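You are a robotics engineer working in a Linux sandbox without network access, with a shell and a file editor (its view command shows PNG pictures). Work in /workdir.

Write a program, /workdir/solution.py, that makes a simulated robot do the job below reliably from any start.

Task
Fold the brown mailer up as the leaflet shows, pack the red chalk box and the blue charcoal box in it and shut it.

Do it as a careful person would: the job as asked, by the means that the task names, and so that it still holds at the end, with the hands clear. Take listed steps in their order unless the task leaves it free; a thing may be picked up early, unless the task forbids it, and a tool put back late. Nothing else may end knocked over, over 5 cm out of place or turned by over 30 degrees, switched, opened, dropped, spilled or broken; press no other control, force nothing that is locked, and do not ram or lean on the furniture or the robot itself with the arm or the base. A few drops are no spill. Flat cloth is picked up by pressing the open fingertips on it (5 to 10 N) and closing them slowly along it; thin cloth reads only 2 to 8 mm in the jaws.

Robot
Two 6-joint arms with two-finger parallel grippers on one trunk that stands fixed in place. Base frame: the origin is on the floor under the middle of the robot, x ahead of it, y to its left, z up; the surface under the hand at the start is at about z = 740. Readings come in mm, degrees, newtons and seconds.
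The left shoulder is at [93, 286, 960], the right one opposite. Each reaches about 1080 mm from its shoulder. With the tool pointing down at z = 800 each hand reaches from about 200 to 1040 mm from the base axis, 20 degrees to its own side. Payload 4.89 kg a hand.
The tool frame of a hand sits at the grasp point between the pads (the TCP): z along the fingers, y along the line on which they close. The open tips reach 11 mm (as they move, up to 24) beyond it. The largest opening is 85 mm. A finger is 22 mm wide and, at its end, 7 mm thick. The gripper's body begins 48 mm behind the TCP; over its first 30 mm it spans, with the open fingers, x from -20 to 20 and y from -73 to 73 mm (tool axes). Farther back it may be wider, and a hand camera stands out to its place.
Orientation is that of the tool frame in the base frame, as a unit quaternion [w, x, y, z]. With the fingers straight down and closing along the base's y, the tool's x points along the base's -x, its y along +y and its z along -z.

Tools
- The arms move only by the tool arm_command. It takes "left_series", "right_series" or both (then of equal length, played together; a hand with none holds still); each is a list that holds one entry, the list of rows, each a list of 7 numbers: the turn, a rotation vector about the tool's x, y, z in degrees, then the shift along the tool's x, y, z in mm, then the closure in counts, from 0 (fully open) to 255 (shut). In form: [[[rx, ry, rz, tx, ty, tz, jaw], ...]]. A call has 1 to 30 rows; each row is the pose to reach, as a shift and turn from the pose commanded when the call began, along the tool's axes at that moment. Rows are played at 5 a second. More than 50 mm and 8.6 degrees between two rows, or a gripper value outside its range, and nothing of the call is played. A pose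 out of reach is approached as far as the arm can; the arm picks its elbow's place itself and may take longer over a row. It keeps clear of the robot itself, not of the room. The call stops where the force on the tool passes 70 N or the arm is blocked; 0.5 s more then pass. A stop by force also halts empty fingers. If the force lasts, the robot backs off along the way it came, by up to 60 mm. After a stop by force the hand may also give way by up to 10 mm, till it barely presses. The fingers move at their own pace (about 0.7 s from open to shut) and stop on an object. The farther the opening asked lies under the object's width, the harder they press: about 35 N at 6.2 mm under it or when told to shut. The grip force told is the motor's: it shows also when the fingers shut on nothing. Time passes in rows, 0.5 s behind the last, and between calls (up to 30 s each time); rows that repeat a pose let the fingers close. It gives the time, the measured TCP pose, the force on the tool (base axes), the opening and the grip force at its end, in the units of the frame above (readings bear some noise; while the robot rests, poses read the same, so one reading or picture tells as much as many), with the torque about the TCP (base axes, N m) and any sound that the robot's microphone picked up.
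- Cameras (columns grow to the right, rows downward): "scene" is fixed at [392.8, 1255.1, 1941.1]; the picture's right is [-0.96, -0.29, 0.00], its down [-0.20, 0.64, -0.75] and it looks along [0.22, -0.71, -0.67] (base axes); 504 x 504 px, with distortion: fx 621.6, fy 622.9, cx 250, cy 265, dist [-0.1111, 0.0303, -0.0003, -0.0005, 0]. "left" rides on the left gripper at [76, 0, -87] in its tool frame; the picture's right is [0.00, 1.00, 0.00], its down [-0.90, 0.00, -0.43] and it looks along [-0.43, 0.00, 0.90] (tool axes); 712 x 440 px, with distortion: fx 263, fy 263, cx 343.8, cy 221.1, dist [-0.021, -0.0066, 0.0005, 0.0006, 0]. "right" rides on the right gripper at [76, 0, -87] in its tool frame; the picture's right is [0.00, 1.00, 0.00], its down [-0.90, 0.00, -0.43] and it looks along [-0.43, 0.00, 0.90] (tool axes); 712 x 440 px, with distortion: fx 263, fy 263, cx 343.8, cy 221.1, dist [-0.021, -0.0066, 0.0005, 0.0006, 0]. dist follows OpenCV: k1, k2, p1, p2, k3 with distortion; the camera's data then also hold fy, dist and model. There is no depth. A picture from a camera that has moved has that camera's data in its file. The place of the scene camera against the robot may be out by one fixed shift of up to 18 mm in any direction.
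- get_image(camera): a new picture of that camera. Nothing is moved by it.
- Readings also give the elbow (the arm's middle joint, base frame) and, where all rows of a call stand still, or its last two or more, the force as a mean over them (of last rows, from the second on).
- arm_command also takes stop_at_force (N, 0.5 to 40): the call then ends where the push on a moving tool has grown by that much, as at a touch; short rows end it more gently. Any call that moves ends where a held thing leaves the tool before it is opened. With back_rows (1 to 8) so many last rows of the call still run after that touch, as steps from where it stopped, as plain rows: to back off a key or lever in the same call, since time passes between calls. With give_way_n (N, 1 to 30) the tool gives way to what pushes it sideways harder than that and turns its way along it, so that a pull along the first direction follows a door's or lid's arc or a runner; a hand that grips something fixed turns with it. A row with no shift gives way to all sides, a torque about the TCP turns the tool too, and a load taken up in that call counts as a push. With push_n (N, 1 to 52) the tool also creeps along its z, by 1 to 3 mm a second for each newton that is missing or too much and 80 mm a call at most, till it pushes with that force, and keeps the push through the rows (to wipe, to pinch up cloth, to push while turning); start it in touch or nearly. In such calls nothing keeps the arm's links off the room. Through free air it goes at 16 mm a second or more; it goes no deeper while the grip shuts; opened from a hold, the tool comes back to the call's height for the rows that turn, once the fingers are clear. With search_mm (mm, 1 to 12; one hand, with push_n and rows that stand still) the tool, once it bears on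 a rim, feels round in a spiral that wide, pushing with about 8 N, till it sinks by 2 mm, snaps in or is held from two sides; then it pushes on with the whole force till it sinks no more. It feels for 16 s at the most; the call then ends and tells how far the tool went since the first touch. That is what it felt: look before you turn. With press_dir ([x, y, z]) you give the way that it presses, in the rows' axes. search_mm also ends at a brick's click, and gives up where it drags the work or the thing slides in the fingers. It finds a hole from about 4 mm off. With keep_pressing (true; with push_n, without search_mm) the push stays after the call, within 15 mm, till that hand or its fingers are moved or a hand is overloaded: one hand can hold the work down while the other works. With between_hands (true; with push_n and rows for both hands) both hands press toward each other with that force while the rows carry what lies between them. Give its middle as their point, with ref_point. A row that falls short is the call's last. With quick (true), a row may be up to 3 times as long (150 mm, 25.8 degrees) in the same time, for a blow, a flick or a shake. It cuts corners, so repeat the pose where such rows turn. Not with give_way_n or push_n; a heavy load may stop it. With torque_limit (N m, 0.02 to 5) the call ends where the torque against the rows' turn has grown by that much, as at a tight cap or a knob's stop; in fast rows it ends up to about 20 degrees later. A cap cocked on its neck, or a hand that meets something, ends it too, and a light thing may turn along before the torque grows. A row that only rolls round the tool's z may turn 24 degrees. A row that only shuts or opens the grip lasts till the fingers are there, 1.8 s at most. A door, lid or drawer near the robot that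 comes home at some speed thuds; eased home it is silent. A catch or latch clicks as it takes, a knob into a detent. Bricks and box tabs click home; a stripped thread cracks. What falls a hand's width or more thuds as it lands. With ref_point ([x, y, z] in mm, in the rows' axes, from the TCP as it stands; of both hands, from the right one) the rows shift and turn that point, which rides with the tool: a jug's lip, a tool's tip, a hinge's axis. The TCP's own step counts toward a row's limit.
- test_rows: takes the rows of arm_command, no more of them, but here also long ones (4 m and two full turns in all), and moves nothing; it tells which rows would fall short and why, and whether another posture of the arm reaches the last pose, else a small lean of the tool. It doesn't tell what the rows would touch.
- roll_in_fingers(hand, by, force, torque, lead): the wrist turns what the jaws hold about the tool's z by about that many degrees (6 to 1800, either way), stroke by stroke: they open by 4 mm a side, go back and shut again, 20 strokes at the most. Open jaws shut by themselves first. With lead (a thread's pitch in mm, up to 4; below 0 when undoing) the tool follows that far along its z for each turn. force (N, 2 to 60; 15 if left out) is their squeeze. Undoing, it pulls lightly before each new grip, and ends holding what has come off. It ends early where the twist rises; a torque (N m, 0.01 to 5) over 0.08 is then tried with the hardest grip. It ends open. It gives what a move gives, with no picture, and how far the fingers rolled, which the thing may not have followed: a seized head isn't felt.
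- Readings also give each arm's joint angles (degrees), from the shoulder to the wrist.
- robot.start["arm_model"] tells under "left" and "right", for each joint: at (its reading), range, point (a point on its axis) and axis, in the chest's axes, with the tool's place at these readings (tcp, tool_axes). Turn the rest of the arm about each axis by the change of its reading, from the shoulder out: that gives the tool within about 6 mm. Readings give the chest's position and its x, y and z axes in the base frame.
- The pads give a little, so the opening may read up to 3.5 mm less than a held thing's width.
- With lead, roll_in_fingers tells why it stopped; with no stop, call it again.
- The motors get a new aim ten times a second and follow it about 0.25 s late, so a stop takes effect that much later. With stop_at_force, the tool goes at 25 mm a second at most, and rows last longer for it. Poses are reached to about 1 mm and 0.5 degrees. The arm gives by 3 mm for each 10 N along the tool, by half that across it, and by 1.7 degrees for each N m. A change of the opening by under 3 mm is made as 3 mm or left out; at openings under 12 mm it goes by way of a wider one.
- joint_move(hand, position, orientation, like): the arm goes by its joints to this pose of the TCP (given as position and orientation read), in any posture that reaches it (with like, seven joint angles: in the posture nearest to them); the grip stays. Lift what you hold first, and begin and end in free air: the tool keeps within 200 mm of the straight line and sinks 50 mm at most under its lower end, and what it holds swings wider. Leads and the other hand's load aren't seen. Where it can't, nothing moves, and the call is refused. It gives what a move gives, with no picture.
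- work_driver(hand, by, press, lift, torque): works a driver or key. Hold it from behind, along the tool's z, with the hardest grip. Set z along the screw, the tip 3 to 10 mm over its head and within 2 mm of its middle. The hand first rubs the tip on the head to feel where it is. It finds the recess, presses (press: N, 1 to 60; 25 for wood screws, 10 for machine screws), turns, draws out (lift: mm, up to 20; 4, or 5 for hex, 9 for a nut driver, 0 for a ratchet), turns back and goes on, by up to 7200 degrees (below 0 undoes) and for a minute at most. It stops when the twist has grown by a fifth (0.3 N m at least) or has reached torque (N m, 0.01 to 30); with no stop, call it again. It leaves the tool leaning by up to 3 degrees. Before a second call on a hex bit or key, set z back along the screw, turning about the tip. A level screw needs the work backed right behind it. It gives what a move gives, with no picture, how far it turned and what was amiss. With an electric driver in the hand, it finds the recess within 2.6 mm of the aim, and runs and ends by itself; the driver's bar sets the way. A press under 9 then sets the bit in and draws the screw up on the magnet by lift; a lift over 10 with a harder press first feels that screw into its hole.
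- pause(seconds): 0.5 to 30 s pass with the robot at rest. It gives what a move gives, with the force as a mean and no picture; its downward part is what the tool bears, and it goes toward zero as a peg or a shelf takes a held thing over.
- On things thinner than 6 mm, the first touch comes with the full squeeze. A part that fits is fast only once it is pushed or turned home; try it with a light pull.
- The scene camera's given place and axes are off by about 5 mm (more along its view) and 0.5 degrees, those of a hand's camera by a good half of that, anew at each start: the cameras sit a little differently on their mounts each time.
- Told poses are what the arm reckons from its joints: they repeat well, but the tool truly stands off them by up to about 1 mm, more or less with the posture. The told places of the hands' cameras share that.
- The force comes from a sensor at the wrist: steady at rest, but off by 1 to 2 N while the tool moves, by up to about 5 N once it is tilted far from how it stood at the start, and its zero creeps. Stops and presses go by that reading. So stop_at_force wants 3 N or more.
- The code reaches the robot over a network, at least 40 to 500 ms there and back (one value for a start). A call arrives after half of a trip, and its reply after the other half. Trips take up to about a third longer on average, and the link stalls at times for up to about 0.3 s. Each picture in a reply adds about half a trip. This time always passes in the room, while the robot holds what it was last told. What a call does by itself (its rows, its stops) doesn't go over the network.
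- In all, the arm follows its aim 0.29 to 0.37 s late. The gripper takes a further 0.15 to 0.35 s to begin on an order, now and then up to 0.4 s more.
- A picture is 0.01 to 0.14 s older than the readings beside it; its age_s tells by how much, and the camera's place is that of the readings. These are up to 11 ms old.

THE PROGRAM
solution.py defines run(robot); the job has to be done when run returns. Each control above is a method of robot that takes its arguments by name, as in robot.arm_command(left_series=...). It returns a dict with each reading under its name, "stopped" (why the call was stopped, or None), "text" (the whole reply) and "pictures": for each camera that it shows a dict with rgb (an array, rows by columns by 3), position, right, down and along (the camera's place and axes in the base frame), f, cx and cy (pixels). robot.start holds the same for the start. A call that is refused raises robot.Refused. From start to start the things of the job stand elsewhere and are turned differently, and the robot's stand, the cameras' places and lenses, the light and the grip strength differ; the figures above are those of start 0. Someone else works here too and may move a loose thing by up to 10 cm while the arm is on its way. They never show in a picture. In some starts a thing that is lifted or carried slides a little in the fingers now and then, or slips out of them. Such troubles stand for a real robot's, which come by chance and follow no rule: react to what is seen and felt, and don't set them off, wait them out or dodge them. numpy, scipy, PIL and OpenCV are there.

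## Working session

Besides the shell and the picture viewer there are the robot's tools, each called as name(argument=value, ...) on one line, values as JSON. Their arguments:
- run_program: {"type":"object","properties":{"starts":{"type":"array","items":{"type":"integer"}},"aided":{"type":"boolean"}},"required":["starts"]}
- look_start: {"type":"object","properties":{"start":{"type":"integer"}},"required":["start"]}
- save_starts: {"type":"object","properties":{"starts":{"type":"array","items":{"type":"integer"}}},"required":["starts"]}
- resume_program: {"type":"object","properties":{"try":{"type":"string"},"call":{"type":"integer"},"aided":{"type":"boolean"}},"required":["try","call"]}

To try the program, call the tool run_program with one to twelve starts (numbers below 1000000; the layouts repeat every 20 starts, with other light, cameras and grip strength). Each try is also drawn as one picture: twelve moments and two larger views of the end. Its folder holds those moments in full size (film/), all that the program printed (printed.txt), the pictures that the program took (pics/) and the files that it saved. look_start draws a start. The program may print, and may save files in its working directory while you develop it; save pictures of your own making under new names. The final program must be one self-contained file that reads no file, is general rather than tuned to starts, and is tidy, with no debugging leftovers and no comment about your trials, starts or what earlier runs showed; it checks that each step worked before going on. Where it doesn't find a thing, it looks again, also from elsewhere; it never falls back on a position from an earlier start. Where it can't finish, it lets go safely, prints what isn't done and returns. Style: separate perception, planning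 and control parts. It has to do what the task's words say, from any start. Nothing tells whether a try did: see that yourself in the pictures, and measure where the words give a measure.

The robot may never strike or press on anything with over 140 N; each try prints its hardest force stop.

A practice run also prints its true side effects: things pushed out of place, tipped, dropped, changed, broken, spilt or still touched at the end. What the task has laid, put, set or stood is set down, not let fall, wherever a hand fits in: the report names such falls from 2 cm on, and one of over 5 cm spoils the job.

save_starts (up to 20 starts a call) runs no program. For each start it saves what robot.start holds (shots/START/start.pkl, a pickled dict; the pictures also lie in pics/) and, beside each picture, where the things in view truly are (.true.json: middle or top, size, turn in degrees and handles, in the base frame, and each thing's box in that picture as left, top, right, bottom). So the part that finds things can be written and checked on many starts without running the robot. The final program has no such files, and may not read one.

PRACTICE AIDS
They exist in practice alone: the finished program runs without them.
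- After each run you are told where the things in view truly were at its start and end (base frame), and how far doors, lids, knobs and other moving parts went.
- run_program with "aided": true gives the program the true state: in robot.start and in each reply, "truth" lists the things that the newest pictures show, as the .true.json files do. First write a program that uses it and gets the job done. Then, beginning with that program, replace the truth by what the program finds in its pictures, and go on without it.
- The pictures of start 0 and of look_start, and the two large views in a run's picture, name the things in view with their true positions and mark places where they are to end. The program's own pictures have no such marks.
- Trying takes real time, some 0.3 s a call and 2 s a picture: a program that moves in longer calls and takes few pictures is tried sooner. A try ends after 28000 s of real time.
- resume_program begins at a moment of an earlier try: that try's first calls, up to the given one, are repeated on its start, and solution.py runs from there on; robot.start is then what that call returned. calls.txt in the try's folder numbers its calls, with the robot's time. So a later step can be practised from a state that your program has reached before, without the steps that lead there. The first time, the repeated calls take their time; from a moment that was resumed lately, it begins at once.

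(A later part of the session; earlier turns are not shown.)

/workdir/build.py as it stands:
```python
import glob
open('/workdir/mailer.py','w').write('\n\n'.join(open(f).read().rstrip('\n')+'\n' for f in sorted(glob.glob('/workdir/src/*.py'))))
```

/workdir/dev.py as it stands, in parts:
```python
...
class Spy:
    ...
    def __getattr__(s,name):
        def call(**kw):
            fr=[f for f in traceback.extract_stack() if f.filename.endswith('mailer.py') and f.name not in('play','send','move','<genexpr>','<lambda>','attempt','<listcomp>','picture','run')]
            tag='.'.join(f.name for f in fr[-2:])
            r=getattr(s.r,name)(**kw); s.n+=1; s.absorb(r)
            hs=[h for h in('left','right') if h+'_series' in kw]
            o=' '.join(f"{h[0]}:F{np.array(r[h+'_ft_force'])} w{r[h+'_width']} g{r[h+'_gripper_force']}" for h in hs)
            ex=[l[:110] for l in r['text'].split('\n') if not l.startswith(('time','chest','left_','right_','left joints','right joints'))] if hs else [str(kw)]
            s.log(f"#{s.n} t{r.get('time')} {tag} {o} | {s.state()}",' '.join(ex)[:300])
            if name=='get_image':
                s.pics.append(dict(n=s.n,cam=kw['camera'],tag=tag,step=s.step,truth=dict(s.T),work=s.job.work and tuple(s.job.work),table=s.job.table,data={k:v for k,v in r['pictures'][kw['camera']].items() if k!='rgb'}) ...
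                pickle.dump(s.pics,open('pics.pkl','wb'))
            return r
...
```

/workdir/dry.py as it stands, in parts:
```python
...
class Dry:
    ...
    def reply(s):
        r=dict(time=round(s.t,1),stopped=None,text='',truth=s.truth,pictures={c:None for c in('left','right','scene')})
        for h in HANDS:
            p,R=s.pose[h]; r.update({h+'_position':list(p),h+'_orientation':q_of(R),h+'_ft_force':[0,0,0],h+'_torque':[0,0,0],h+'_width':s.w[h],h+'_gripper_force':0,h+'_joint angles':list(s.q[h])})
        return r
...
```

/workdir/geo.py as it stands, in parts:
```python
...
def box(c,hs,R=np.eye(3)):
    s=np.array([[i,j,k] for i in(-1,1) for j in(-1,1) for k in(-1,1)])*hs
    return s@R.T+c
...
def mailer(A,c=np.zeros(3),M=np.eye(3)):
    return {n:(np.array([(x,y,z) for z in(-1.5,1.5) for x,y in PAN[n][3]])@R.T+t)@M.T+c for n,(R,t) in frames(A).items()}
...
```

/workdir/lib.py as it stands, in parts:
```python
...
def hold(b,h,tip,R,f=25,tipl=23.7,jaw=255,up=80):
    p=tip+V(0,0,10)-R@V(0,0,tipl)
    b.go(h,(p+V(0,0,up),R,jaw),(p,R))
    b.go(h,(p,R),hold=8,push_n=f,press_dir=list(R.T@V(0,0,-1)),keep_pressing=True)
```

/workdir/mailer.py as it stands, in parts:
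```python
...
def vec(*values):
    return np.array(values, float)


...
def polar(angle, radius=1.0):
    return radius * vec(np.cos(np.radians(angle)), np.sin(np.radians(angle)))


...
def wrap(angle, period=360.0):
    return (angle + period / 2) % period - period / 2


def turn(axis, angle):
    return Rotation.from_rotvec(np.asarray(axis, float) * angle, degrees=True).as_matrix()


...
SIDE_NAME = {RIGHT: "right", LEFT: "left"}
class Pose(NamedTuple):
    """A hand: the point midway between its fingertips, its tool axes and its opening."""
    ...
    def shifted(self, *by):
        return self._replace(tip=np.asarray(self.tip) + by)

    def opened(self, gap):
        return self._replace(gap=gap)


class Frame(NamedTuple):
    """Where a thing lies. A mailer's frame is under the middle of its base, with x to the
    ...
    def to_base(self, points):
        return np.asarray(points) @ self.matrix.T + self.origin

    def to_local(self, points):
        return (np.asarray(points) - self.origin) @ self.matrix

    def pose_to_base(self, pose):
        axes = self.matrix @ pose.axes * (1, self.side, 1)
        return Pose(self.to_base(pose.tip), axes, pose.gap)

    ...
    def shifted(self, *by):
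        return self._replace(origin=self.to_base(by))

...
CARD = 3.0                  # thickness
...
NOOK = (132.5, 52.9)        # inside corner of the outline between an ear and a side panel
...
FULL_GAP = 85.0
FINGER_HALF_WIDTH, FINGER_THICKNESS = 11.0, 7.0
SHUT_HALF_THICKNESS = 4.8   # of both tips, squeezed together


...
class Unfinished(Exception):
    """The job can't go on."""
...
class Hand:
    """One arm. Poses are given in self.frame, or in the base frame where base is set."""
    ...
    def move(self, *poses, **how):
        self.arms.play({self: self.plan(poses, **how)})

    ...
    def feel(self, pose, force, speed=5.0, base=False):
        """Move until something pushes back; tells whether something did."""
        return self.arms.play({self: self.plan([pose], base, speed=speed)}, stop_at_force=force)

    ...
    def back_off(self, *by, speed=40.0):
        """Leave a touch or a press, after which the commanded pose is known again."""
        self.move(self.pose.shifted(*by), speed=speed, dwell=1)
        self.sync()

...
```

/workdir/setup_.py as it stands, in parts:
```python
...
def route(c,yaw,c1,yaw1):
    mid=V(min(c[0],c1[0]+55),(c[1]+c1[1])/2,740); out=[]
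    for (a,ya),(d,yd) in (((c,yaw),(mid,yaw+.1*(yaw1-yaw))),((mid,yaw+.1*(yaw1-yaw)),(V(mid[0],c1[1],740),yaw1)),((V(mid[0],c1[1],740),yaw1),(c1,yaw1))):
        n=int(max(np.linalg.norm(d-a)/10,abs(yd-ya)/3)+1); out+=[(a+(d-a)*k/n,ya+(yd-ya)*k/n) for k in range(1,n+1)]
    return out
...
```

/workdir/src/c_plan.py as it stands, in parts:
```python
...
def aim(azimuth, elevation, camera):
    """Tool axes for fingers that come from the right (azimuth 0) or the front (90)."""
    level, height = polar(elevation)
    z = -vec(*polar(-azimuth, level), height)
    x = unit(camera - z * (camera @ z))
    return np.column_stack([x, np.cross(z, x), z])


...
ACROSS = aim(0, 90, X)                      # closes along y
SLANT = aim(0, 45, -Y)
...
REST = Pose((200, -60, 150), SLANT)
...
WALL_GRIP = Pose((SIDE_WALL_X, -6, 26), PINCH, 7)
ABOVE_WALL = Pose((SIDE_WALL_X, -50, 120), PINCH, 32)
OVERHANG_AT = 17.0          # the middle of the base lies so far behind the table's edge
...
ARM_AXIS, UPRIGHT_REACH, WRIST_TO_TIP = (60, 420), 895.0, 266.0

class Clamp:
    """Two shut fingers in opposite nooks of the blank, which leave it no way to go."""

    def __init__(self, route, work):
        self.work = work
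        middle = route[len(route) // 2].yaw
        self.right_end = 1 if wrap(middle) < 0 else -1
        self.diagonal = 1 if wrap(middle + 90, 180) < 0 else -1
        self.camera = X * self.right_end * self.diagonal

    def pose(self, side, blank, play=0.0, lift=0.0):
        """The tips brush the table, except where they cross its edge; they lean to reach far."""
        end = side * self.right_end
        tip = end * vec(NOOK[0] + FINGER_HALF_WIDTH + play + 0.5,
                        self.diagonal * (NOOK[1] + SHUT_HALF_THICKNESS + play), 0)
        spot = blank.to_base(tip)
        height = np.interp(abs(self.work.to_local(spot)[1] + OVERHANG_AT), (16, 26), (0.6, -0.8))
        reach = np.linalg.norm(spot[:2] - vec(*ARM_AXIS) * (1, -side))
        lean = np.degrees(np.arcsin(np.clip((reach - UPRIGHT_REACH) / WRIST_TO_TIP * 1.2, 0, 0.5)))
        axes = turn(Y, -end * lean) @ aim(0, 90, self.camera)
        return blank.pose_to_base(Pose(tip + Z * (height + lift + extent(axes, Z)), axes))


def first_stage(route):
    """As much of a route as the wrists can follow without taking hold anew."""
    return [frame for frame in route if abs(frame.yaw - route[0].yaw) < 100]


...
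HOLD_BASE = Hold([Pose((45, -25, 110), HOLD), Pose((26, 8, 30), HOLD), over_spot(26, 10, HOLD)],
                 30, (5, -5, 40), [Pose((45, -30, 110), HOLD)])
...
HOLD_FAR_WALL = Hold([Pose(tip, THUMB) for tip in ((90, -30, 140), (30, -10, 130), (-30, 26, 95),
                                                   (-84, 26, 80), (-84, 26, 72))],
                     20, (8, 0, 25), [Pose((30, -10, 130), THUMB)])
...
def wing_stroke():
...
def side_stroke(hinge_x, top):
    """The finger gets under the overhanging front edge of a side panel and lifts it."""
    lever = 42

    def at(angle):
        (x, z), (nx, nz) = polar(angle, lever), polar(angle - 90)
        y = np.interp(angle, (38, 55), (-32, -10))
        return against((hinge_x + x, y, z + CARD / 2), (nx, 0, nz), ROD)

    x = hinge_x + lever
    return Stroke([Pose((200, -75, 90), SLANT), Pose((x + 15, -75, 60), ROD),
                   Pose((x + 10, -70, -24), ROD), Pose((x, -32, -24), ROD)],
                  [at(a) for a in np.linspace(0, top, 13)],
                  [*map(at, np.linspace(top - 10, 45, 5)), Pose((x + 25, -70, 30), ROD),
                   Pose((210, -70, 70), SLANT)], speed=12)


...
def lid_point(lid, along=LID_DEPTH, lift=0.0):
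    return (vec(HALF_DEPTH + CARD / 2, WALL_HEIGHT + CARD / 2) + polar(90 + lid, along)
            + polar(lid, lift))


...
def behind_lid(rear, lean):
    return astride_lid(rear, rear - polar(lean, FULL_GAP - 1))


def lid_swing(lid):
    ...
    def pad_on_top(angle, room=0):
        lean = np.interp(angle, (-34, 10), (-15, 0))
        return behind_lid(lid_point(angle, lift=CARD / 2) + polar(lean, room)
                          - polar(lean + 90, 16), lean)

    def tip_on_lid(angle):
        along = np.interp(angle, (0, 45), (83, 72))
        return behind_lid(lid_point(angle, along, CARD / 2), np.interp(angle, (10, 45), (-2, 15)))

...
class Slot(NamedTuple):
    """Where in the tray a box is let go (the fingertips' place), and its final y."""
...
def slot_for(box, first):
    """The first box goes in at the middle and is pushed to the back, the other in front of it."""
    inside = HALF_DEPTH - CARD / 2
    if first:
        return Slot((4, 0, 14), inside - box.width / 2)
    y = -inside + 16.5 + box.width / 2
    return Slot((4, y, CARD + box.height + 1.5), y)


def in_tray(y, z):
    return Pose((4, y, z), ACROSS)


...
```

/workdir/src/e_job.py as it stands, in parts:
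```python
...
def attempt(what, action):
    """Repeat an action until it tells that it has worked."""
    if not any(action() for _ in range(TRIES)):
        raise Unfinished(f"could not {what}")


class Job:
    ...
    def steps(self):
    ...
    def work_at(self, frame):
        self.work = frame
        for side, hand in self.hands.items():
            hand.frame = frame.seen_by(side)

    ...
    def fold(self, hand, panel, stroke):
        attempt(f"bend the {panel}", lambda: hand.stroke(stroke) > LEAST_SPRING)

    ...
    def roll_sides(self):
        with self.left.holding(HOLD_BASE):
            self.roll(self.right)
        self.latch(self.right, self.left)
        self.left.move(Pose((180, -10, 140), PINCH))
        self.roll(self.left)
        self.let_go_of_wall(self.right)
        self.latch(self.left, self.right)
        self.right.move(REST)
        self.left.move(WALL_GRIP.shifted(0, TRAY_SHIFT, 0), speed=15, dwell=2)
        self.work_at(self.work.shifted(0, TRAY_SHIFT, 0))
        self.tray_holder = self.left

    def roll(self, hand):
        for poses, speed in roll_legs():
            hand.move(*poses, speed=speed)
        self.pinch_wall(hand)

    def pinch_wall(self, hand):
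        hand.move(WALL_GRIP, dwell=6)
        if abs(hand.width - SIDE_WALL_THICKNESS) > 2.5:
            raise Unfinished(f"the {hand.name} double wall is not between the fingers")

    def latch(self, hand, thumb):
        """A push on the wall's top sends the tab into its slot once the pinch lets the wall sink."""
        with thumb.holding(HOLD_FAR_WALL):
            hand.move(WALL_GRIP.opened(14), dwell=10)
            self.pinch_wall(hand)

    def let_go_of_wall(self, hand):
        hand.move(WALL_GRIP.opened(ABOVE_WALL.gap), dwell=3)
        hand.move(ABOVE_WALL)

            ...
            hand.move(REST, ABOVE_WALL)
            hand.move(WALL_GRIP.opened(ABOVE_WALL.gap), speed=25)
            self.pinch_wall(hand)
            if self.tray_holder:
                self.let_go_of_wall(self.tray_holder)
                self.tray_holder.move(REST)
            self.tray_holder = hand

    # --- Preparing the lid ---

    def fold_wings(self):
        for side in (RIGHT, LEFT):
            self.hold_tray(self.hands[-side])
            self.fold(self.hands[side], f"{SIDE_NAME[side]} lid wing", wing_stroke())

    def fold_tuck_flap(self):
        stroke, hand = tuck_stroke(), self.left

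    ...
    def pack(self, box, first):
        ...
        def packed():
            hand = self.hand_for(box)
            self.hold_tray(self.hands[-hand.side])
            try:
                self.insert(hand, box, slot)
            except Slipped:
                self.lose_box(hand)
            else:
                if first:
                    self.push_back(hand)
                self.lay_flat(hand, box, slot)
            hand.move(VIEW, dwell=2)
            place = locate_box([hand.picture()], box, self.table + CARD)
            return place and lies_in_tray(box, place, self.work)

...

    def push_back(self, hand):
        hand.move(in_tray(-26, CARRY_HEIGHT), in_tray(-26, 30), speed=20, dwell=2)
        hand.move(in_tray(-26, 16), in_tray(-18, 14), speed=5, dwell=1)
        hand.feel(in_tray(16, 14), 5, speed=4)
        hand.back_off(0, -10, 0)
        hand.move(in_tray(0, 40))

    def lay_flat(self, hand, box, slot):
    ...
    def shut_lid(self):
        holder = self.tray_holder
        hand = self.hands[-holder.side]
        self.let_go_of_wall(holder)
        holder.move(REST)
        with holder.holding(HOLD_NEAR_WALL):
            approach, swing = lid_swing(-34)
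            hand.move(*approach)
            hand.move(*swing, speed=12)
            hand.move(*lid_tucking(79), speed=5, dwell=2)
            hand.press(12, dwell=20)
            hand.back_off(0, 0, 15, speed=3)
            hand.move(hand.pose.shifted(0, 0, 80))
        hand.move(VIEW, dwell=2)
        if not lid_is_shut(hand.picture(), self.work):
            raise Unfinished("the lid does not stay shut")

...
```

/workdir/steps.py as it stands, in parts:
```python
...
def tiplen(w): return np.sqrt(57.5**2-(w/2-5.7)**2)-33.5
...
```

View /workdir/runs/031_start7/film.png

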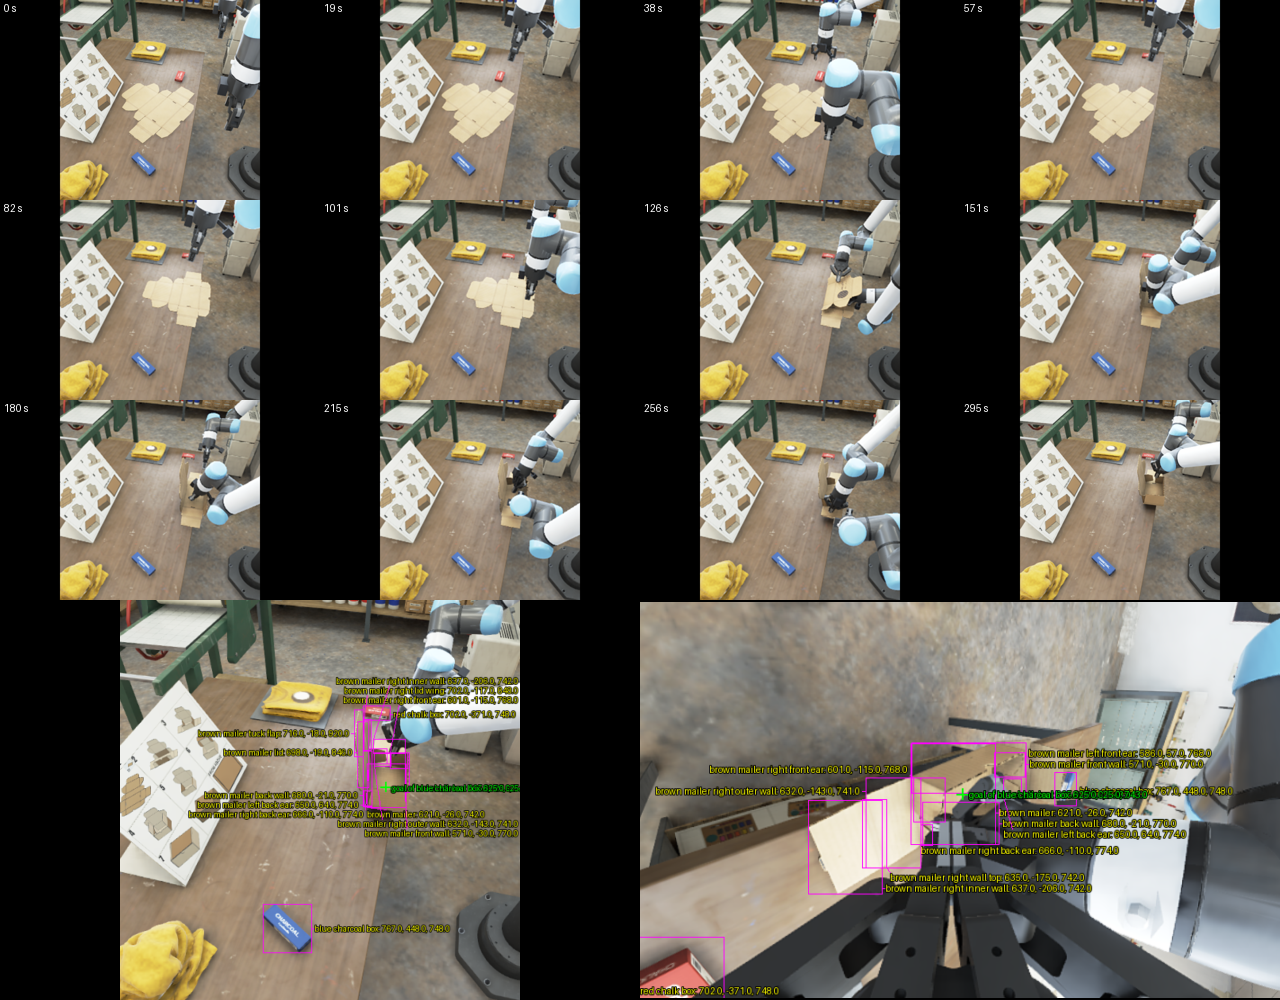

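```bash
cd /workdir && python - <<'E'
p='/workdir/src/c_plan.py'; s=open(p).read()
i=s.index('class Clamp'); j=s.index('def first_stage')
s=s[:i]+'''class Clamp:
    """One finger of each open hand in opposite nooks of the blank, which leaves it no way to go.
    The hands are tipped a little, so that their other fingers pass over the card."""

    def __init__(self, route, work):
        self.work = work
        middle = route[len(route) // 2].yaw
        self.right_end = 1 if wrap(middle) < 0 else -1
        self.diagonal = 1 if wrap(middle + 90, 180) < 0 else -1
        self.camera = X * self.right_end * self.diagonal

    def pose(self, side, blank, play=0.0, lift=0.0):
        """The tips brush the table, except where they cross its edge; they lean to reach far."""
        end = side * self.right_end
        back = end * self.diagonal
        pad = vec(end * (NOOK[0] + FINGER_HALF_WIDTH + play + 0.5), back * (NOOK[1] + play), 0)
        from_edge = abs(self.work.to_local(blank.to_base(pad))[1] + OVERHANG_AT)
        height = np.interp(from_edge, (16, 26), (0.9, 0.0)) + lift
        reach = np.linalg.norm(blank.to_base(pad * (1, 0, 0))[:2] - vec(*ARM_AXIS) * (1, -side))
        lean = np.degrees(np.arcsin(np.clip((reach - UPRIGHT_REACH) / WRIST_TO_TIP * 1.2, 0, 0.5)))
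        tilt = turn(Y, -end * lean) @ turn(X, -back * 6)
        tip = pad - tilt[:, 1] * back * FULL_GAP / 2
        tip += Z * (height + FINGER_HALF_WIDTH * abs(tilt[2, 0]))
        return blank.pose_to_base(Pose(tip, tilt @ aim(0, 90, self.camera), FULL_GAP))


'''+s[j:]
s=s.replace("Pose((210, -70, 70), SLANT)], speed=12)","Pose((210, -70, 70), SLANT), REST], speed=12)")
s=s.replace('''        lean = np.interp(angle, (-34, 10), (-15, 0))
        return behind_lid(lid_point(angle, lift=CARD / 2) + polar(lean, room)
                          - polar(lean + 90, 16), lean)
''','''        return behind_lid(lid_point(angle, lift=CARD / 2) + (room, -16), 0)
''')
s=s.replace("np.interp(angle, (10, 45), (-2, 15))","np.interp(angle, (10, 45), (0, 15))")
s=s.replace('''ABOVE_WALL =''','''FRONT_GRIP = Pose((40, -52, 42), ACROSS, 1)
ABOVE_WALL =''')
s=s.replace("Slot((4, ","Slot((8, ").replace("Pose((4, y, z), ACROSS)","Pose((8, y, z), ACROSS)")
open(p,'w').write(s)
p='/workdir/src/a_model.py'; s=open(p).read()
s=s.replace("SHUT_HALF_THICKNESS = 4.8   # of both tips, squeezed together\n","")
open(p,'w').write(s)
p='/workdir/src/e_job.py'; s=open(p).read()
s=s.replace('''        hand.move(in_tray(-26, 16), in_tray(-18, 14), speed=5, dwell=1)
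        hand.feel(in_tray(16, 14), 5, speed=4)
        hand.back_off(0, -10, 0)
        hand.move(in_tray(0, 40))
''','''        end = slot.y - box.width / 2 - FINGER_THICKNESS
        hand.move(in_tray(-26, 16), in_tray(-18, 14), in_tray(end, 14), speed=4, dwell=2)
        hand.move(in_tray(end - 3, 26), in_tray(0, 44), speed=6)
''').replace("def push_back(self, hand):","def push_back(self, hand, box, slot):").replace("self.push_back(hand)","self.push_back(hand, box, slot)")
s=s.replace('''        with self.left.holding(HOLD_BASE):
            self.roll(self.right)
        self.latch(self.right, self.left)
''','''        with self.left.holding(HOLD_BASE):
            self.roll(self.right)
        self.latch(self.right, self.left)
''')
s=s.replace('''        with thumb.holding(HOLD_FAR_WALL):
            hand.move(WALL_GRIP.opened(14), dwell=10)
            self.pinch_wall(hand)
''','''        def clicked():
            if not hand.heard_click:
                hand.move(WALL_GRIP.opened(14), dwell=10)
                self.pinch_wall(hand)
            return hand.heard_click

        with thumb.holding(HOLD_FAR_WALL):
            attempt(f"press the {hand.name} tab into its slot", clicked)
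'''.replace("hand.heard_click","self.arms.clicks"))
s=s.replace('''    def roll(self, hand):
''','''    def roll(self, hand):
        self.arms.clicks = 0
''')
s=s.replace('''        self.tray_holder = self.left

''','''        self.tray_holder = self.left
        self.square_tray()

''')
s=s.replace('''    # --- Preparing the lid ---
''','''    def square_tray(self):
        """The holder knows the tray's place only across its wall; a pinch of the front wall
        sets it along that wall too."""
        holder, hand = self.tray_holder, self.hands[-self.tray_holder.side]
        around = FRONT_GRIP.opened(30)
        hand.move(around.shifted(40, 0, 90), around.shifted(0, 0, 40), around, speed=30)
        holder.move(WALL_GRIP.opened(15), dwell=3)
        hand.move(FRONT_GRIP, dwell=7)
        found = abs(hand.width - CARD) < 2
        hand.move(around, dwell=3)
        self.pinch_wall(holder)
        hand.move(around.shifted(0, 0, 40), around.shifted(40, 0, 90), speed=30)
        if not found:
            raise Unfinished("the front wall is not where it should be")

    # --- Preparing the lid ---
''')
s=s.replace('''            self.fold(self.hands[side], f"{SIDE_NAME[side]} lid wing", wing_stroke())''','''            self.hands[side].move(REST)
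            self.fold(self.hands[side], f"{SIDE_NAME[side]} lid wing", wing_stroke())''')
s=s.replace('''        holder = self.tray_holder
        hand = self.hands[-holder.side]
        self.let_go_of_wall(holder)
''','''        holder = self.tray_holder
        hand = self.hands[-holder.side]
        self.square_tray()
        self.let_go_of_wall(holder)
''')
open(p,'w').write(s)
E
cat > dry2.py <<'E'
"""kinematic dry run of mailer.py with clearances against the mailer model"""
import sys,traceback
from dry import *
import mailer as M, geo
np.set_printoptions(precision=0,suppress=True)
class D(Dry):
    def reply(s):
        r=super().reply()
        for h in HANDS: r[h+'_width']=min(85,s.w[h]+2.5); r[h+'_gripper_force']=20
        return r
    def arm_command(s,**kw):
        fr=[f for f in traceback.extract_stack() if f.filename.endswith('mailer.py') and f.name not in('play','send','move','<genexpr>','<lambda>','attempt')]
        s.tag='.'.join(f'{f.name}:{f.lineno}' for f in fr[-2:])
        import io,contextlib
        b=io.StringIO()
        with contextlib.redirect_stdout(b): r=super().arm_command(**kw)
        if b.getvalue(): print(s.tag,b.getvalue().strip())
        if 'push_n' in kw:
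            for h in HANDS: r[h+'_ft_force']=[0,0,2.9]
        return r
    def get_image(s,camera): return s.reply()
M.Picture=lambda d:None; M.attempt=lambda w,a:a(); M.lid_is_shut=lambda *a:True
M.Hand.press=lambda h,f,dwell=0:None
class F(np.ndarray): pass
src=open('/workdir/mailer.py').read()
import contextlib
_h=M.Hand.holding
@contextlib.contextmanager
def holding(h,hold):
    h.move(*hold.approach,speed=30); h.move(hold.approach[-1].shifted(0,0,-9)); yield
    h.back_off(*hold.step_off); h.move(*hold.leave)
M.Hand.holding=holding
import dry
_hand=dry.hand
def hand(p,R,w):
    g=_hand(p,R,w)
    for hd in job.hands.values():
        if hd.carrying and np.allclose(rob.pose[hd.name][0],p):
            L=110 if w<38 else 85; g['padbox']=geo.box(p+R[:,2]*(tiplen(w)-1.5),V(L/2,w/2,8.5),R)
    return g
dry.hand=hand
for e in map(float,sys.argv[1:] or [590,655]):
    print('edge',e); rob=D(e); job=M.Job(rob); job.work_at(M.Frame(V(e+17,0,740),-90.))
    job.boxes={M.BLUE:M.Frame(V(e+100,370,740),0.),M.RED:M.Frame(V(e+100,-370,740),0.)}
    M.locate_box=lambda p,b,z:job.boxes[b]
    for n,st in job.steps()[3:]: st()
E
python build.py && python dry2.py 2>&1 | cut -c1-220
```

```text
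edge 590.0
raise_sides:1155 !! call 45 {'hands': (13.9, 'knuckle-', 'block', 16)}
fold:1124.stroke:893 !! call 48 {'hands': (10.1, 'pad-', 'spring+', 13)}
stroke:894.grip:860 !! call 49 {'hands': (10.1, 'pad-', 'spring+', 0)}
fold:1124.stroke:893 !! call 65 {'hands': (10.1, 'spring-', 'pad+', 13)}
stroke:894.grip:860 !! call 66 {'hands': (10.1, 'spring-', 'pad+', 0)}
roll_sides:1166.roll:1181 !! call 85 {'hands': (14.1, 'coupler-', 'coupler+', 8)}
roll_sides:1167.latch:1197 !! call 89 {'hands': (6.5, 'palm', 'block', 14)}
roll_sides:1167.latch:1197 !! call 90 {'hands': (7.5, 'coupler-', 'block', 0)}
latch:1198.clicked:1193 !! call 91 {'hands': (7.5, 'coupler-', 'block', 0)}
clicked:1194.pinch_wall:1185 !! call 92 {'hands': (7.5, 'coupler-', 'block', 0)}
latch:1197.back_off:873 !! call 93 {'hands': (10.8, 'coupler-', 'block', 0)}
roll_sides:1171.latch:1197 !! call 103 {'hands': (6.5, 'block', 'palm', 14)}
roll_sides:1171.latch:1197 !! call 104 {'hands': (7.5, 'block', 'coupler+', 0)}
latch:1198.clicked:1193 !! call 105 {'hands': (7.5, 'block', 'coupler+', 0)}
clicked:1194.pinch_wall:1185 !! call 106 {'hands': (7.5, 'block', 'coupler+', 0)}
latch:1197.back_off:873 !! call 107 {'hands': (10.8, 'block', 'coupler+', 0)}
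fold_tuck_flap:1249.stroke:893 !! call 135 {'hands': (11.0, 'w3', 'w3', 18)}
stroke:894.grip:860 !! call 136 {'hands': (12.4, 'body', 'coupler+', 0)}
fold_tuck_flap:1249.stroke:896 !! call 137 {'hands': (11.0, 'w3', 'w3', 2)}
packed:1297.insert:1316 !! call 143 {'hands': (3.2, 'padbox', 'coupler+', 10)}
insert:1317.feel:864 !! call 144 {'hands': (2.1, 'padbox', 'coupler+', 0)}
insert:1319.grip:860 !! call 145 {'hands': (10.9, 'palm', 'coupler+', 0)}
packed:1297.insert:1320 !! call 146 {'hands': (9.9, 'spring-', 'coupler+', 2)}
packed:1302.push_back:1323 !! call 147 {'hands': (4.2, 'block', 'body', 4)}
packed:1302.push_back:1325 !! call 148 {'hands': (1.7, 'block', 'coupler+', 4)}
packed:1302.push_back:1326 !! call 149 {'hands': (11.9, 'palm', 'coupler+', 6)}
packed:1303.lay_flat:1332 !! call 150 {'hands': (14.5, 'coupler-', 'coupler+', 0)}
lay_flat:1333.feel:864 !! call 151 {'hands': (14.3, 'coupler-', 'coupler+', 2)}
lay_flat:1335.back_off:873 !! call 152 {'hands': (14.6, 'coupler-', 'coupler+', 0)}
packed:1297.insert:1316 !! call 166 {'hands': (0.0, 'coupler-', 'padbox', 10)}
insert:1317.feel:864 !! call 167 {'hands': (0.0, 'coupler-', 'padbox', 0)}
insert:1319.grip:860 !! call 168 {'hands': (8.7, 'coupler-', 'spring+', 0)}
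packed:1297.insert:1320 !! call 169 {'hands': (8.3, 'coupler-', 'spring+', 0)}
packed:1303.lay_flat:1332 !! call 170 {'hands': (10.7, 'coupler-', 'palm', 2)}
lay_flat:1333.feel:864 !! call 171 {'hands': (9.7, 'coupler-', 'palm', 2)}
lay_flat:1335.back_off:873 !! call 172 {'hands': (10.0, 'coupler-', 'palm', 0)}
packed:1303.lay_flat:1339 !! call 173 {'hands': (14.5, 'coupler-', 'coupler+', 0)}
edge 655.0
raise_sides:1155 !! call 45 {'hands': (13.9, 'knuckle-', 'block', 16)}
fold:1124.stroke:893 !! call 48 {'hands': (10.1, 'pad-', 'spring+', 13)}
stroke:894.grip:860 !! call 49 {'hands': (10.1, 'pad-', 'spring+', 0)}
fold:1124.stroke:893 !! call 65 {'hands': (10.1, 'spring-', 'pad+', 13)}
stroke:894.grip:860 !! call 66 {'hands': (10.1, 'spring-', 'pad+', 0)}
roll_sides:1166.roll:1181 !! call 85 {'hands': (14.1, 'coupler-', 'coupler+', 8)}
roll_sides:1167.latch:1197 !! call 89 {'hands': (6.5, 'palm', 'block', 14)}
roll_sides:1167.latch:1197 !! call 90 {'hands': (7.5, 'coupler-', 'block', 0)}
latch:1198.clicked:1193 !! call 91 {'hands': (7.5, 'coupler-', 'block', 0)}
clicked:1194.pinch_wall:1185 !! call 92 {'hands': (7.5, 'coupler-', 'block', 0)}
latch:1197.back_off:873 !! call 93 {'hands': (10.8, 'coupler-', 'block', 0)}
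roll_sides:1171.latch:1197 !! call 103 {'hands': (6.5, 'block', 'palm', 14)}
roll_sides:1171.latch:1197 !! call 104 {'hands': (7.5, 'block', 'coupler+', 0)}
latch:1198.clicked:1193 !! call 105 {'hands': (7.5, 'block', 'coupler+', 0)}
clicked:1194.pinch_wall:1185 !! call 106 {'hands': (7.5, 'block', 'coupler+', 0)}
latch:1197.back_off:873 !! call 107 {'hands': (10.8, 'block', 'coupler+', 0)}
fold_tuck_flap:1249.stroke:893 !! call 135 {'hands': (11.0, 'w3', 'w3', 18)}
stroke:894.grip:860 !! call 136 {'hands': (12.4, 'body', 'coupler+', 0)}
fold_tuck_flap:1249.stroke:896 !! call 137 {'hands': (11.0, 'w3', 'w3', 2)}
packed:1297.insert:1316 !! call 143 {'hands': (3.2, 'padbox', 'coupler+', 10)}
insert:1317.feel:864 !! call 144 {'hands': (2.1, 'padbox', 'coupler+', 0)}
insert:1319.grip:860 !! call 145 {'hands': (10.9, 'palm', 'coupler+', 0)}
packed:1297.insert:1320 !! call 146 {'hands': (9.9, 'spring-', 'coupler+', 2)}
packed:1302.push_back:1323 !! call 147 {'hands': (4.2, 'block', 'body', 4)}
packed:1302.push_back:1325 !! call 148 {'hands': (1.7, 'block', 'coupler+', 4)}
packed:1302.push_back:1326 !! call 149 {'hands': (11.9, 'palm', 'coupler+', 6)}
packed:1303.lay_flat:1332 !! call 150 {'hands': (14.5, 'coupler-', 'coupler+', 0)}
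lay_flat:1333.feel:864 !! call 151 {'hands': (14.3, 'coupler-', 'coupler+', 2)}
lay_flat:1335.back_off:873 !! call 152 {'hands': (14.6, 'coupler-', 'coupler+', 0)}
packed:1297.insert:1316 !! call 166 {'hands': (0.0, 'coupler-', 'padbox', 10)}
insert:1317.feel:864 !! call 167 {'hands': (0.0, 'coupler-', 'padbox', 0)}
insert:1319.grip:860 !! call 168 {'hands': (8.7, 'coupler-', 'spring+', 0)}
packed:1297.insert:1320 !! call 169 {'hands': (8.3, 'coupler-', 'spring+', 0)}
packed:1303.lay_flat:1332 !! call 170 {'hands': (10.7, 'coupler-', 'palm', 2)}
lay_flat:1333.feel:864 !! call 171 {'hands': (9.7, 'coupler-', 'palm', 2)}
lay_flat:1335.back_off:873 !! call 172 {'hands': (10.0, 'coupler-', 'palm', 0)}
packed:1303.lay_flat:1339 !! call 173 {'hands': (14.5, 'coupler-', 'coupler+', 0)}
```

```bash
cd /workdir && wc -l src/*.py dev.py dry2.py build.py && cat src/a_model.py
```

```text
  196 src/a_model.py
  170 src/b_see.py
  410 src/c_plan.py
  184 src/d_control.py
  407 src/e_job.py
   74 dev.py
   46 dry2.py
    2 build.py
 1489 total
"""Fold a roll-end mailer, pack two boxes in it and shut it.

The flat blank is slid to the table's front edge, where a finger gets under its
panels. Card springs back, so each crease is bent well past a right angle while
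the other hand holds the work. Lengths are in mm, angles in degrees, forces in N.

Parts: model, perception, planning, control, and the job that ties them together.
"""
import re
from contextlib import contextmanager
from itertools import product
from typing import NamedTuple

import cv2
import numpy as np
from scipy.ndimage import map_coordinates
from scipy.optimize import least_squares, minimize
from scipy.spatial.transform import Rotation


# =============================================================================
# Model: frames, the mailer, the boxes and the gripper
# =============================================================================

def vec(*values):
    return np.array(values, float)


def unit(v):
    return v / np.linalg.norm(v)


def polar(angle, radius=1.0):
    return radius * vec(np.cos(np.radians(angle)), np.sin(np.radians(angle)))


def bearing(v):
    return float(np.degrees(np.arctan2(v[1], v[0])))


def wrap(angle, period=360.0):
    return (angle + period / 2) % period - period / 2


def turn(axis, angle):
    return Rotation.from_rotvec(np.asarray(axis, float) * angle, degrees=True).as_matrix()


def ramp(keys, count):
    """Evenly spread rows along the straight pieces between the key rows."""
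    keys = np.array(keys, float)
    at = np.linspace(0, len(keys) - 1, count)
    return np.column_stack([np.interp(at, np.arange(len(keys)), column) for column in keys.T])


X, Y, Z = np.eye(3)
RIGHT, LEFT = 1, -1
SIDE_NAME = {RIGHT: "right", LEFT: "left"}


class Pose(NamedTuple):
    """A hand: the point midway between its fingertips, its tool axes and its opening."""
    tip: np.ndarray
    axes: np.ndarray
    gap: float = 0.0

    @property
    def tcp(self):
        return np.asarray(self.tip) - self.axes[:, 2] * finger_reach(self.gap)

    def shifted(self, *by):
        return self._replace(tip=np.asarray(self.tip) + by)

    def opened(self, gap):
        return self._replace(gap=gap)


class Frame(NamedTuple):
    """Where a thing lies. A mailer's frame is under the middle of its base, with x to the
    right and y toward the lid. With side LEFT the frame is mirrored in x, so that one plan
    serves both hands."""
    origin: np.ndarray
    yaw: float
    side: int = RIGHT

    @property
    def matrix(self):
        return turn(Z, self.yaw) * (self.side, 1, 1)

    def to_base(self, points):
        return np.asarray(points) @ self.matrix.T + self.origin

    def to_local(self, points):
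        return (np.asarray(points) - self.origin) @ self.matrix

    def pose_to_base(self, pose):
        axes = self.matrix @ pose.axes * (1, self.side, 1)
        return Pose(self.to_base(pose.tip), axes, pose.gap)

    def pose_to_local(self, pose):
        axes = self.matrix.T @ pose.axes * (1, self.side, 1)
        return Pose(self.to_local(pose.tip), axes, pose.gap)

    def shifted(self, *by):
        return self._replace(origin=self.to_base(by))

    def seen_by(self, side):
        return self._replace(side=side)


class Panel(NamedTuple):
    """A piece of the flat blank, which folds up about the line through pivot along axis."""
    parent: str
    pivot: tuple
    axis: tuple
    outline: list


class Box(NamedTuple):
    name: str
    length: float
    width: float
    height: float
    colour: tuple           # mixes of red, green and blue that are all high on it


def rectangle(x0, x1, y0, y1):
    return [(x0, y0), (x1, y0), (x1, y1), (x0, y1)]


TABLE_HEIGHT = 740.0        # roughly; it is measured by touch
CARD = 3.0                  # thickness
HALF_DEPTH = 51.5           # hinges of the front and back wall
EAR_HINGE, SIDE_HINGE, TOP_HINGE, WING_HINGE = 85.0, 88.0, 146.3, 77.0
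WALL_HEIGHT, LID_DEPTH = 58.0, 99.5
SIDE_WALL_X = 84.6          # middle of a finished double wall
SIDE_WALL_THICKNESS = 9.6
NOOK = (132.5, 52.9)        # inside corner of the outline between an ear and a side panel


def mailer_panels():
    ear = [(85, 54), (128.5, 54), (132.5, 58), (132.5, 91), (108, 105.7), (85, 107)]
    wing = [(77, 111), (87.5, 113.4), (97, 119.3), (107, 128.5), (125, 153.5), (125, 185.2),
            (77, 202.2)]
    tuck = [(-71, 209), (71, 209), (71, 240), (65, 255), (50, 261), (-50, 261), (-65, 255),
            (-71, 240)]
    inner = [(153.1, -48.5), (209.3, -45.5), (209.3, 45.5), (153.1, 48.5)]
    panels = {
        "base": Panel("", (0, 0), (1, 0), rectangle(-88, 88, -51.5, 51.5)),
        "front wall": Panel("base", (0, -51.5), (-1, 0), rectangle(-85, 85, -109.4, -51.5)),
        "back wall": Panel("base", (0, 51.5), (1, 0), rectangle(-85, 85, 51.5, 109.5)),
        "lid": Panel("back wall", (0, 109.5), (1, 0), rectangle(-77, 77, 109.5, 209)),
        "tuck flap": Panel("lid", (0, 209), (1, 0), tuck),
    }
    for side, word in SIDE_NAME.items():
        for name, parent, hinge, outline in (
                ("front ear", "front wall", EAR_HINGE, [(x, -y) for x, y in ear]),
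                ("back ear", "back wall", EAR_HINGE, ear),
                ("lid wing", "lid", WING_HINGE, wing),
                ("outer wall", "base", SIDE_HINGE, rectangle(88, 146.3, -52.9, 52.9)),
                ("wall top", f"{word} outer wall", TOP_HINGE,
                 rectangle(146.3, 153.1, -48.9, 48.9)),
                ("inner wall", f"{word} wall top", 153.1, inner)):
            panels[f"{word} {name}"] = Panel(parent, (side * hinge, 0), (0, -side),
                                             [(side * x, y) for x, y in outline])
    return panels


PANELS = mailer_panels()
BLUE = Box("blue charcoal box", 110.0, 35.0, 17.0, ((-1, 0, 1), (0, -1.5, 1.5)))
RED = Box("red chalk box", 85.0, 45.0, 17.0, ((1, -2, 1), (1, 0, -1)))


def folded_panels(angles):
    """The corners of each panel's middle plane in the mailer's frame, at these fold angles."""
    placed, corners = {"": (np.eye(3), vec(0, 0, CARD / 2))}, {}
    for name, panel in PANELS.items():
        axes, origin = placed[panel.parent]
        fold, pivot = turn((*panel.axis, 0), angles.get(name, 0)), vec(*panel.pivot, 0)
        placed[name] = axes, origin = axes @ fold, axes @ (pivot - fold @ pivot) + origin
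        corners[name] = np.array(panel.outline) @ axes[:, :2].T + origin
    return corners


def box_corners(box):
    foot = rectangle(-box.length / 2, box.length / 2, -box.width / 2, box.width / 2)
    return np.array([(x, y, z) for z in (0, box.height) for x, y in foot])


FULL_GAP = 85.0
FINGER_HALF_WIDTH, FINGER_THICKNESS = 11.0, 7.0


def finger_reach(gap):
    """How far the tips stand beyond the TCP; they swing on a parallel linkage."""
    return np.sqrt(57.5 ** 2 - (gap / 2 - 5.7) ** 2) - 33.5
```

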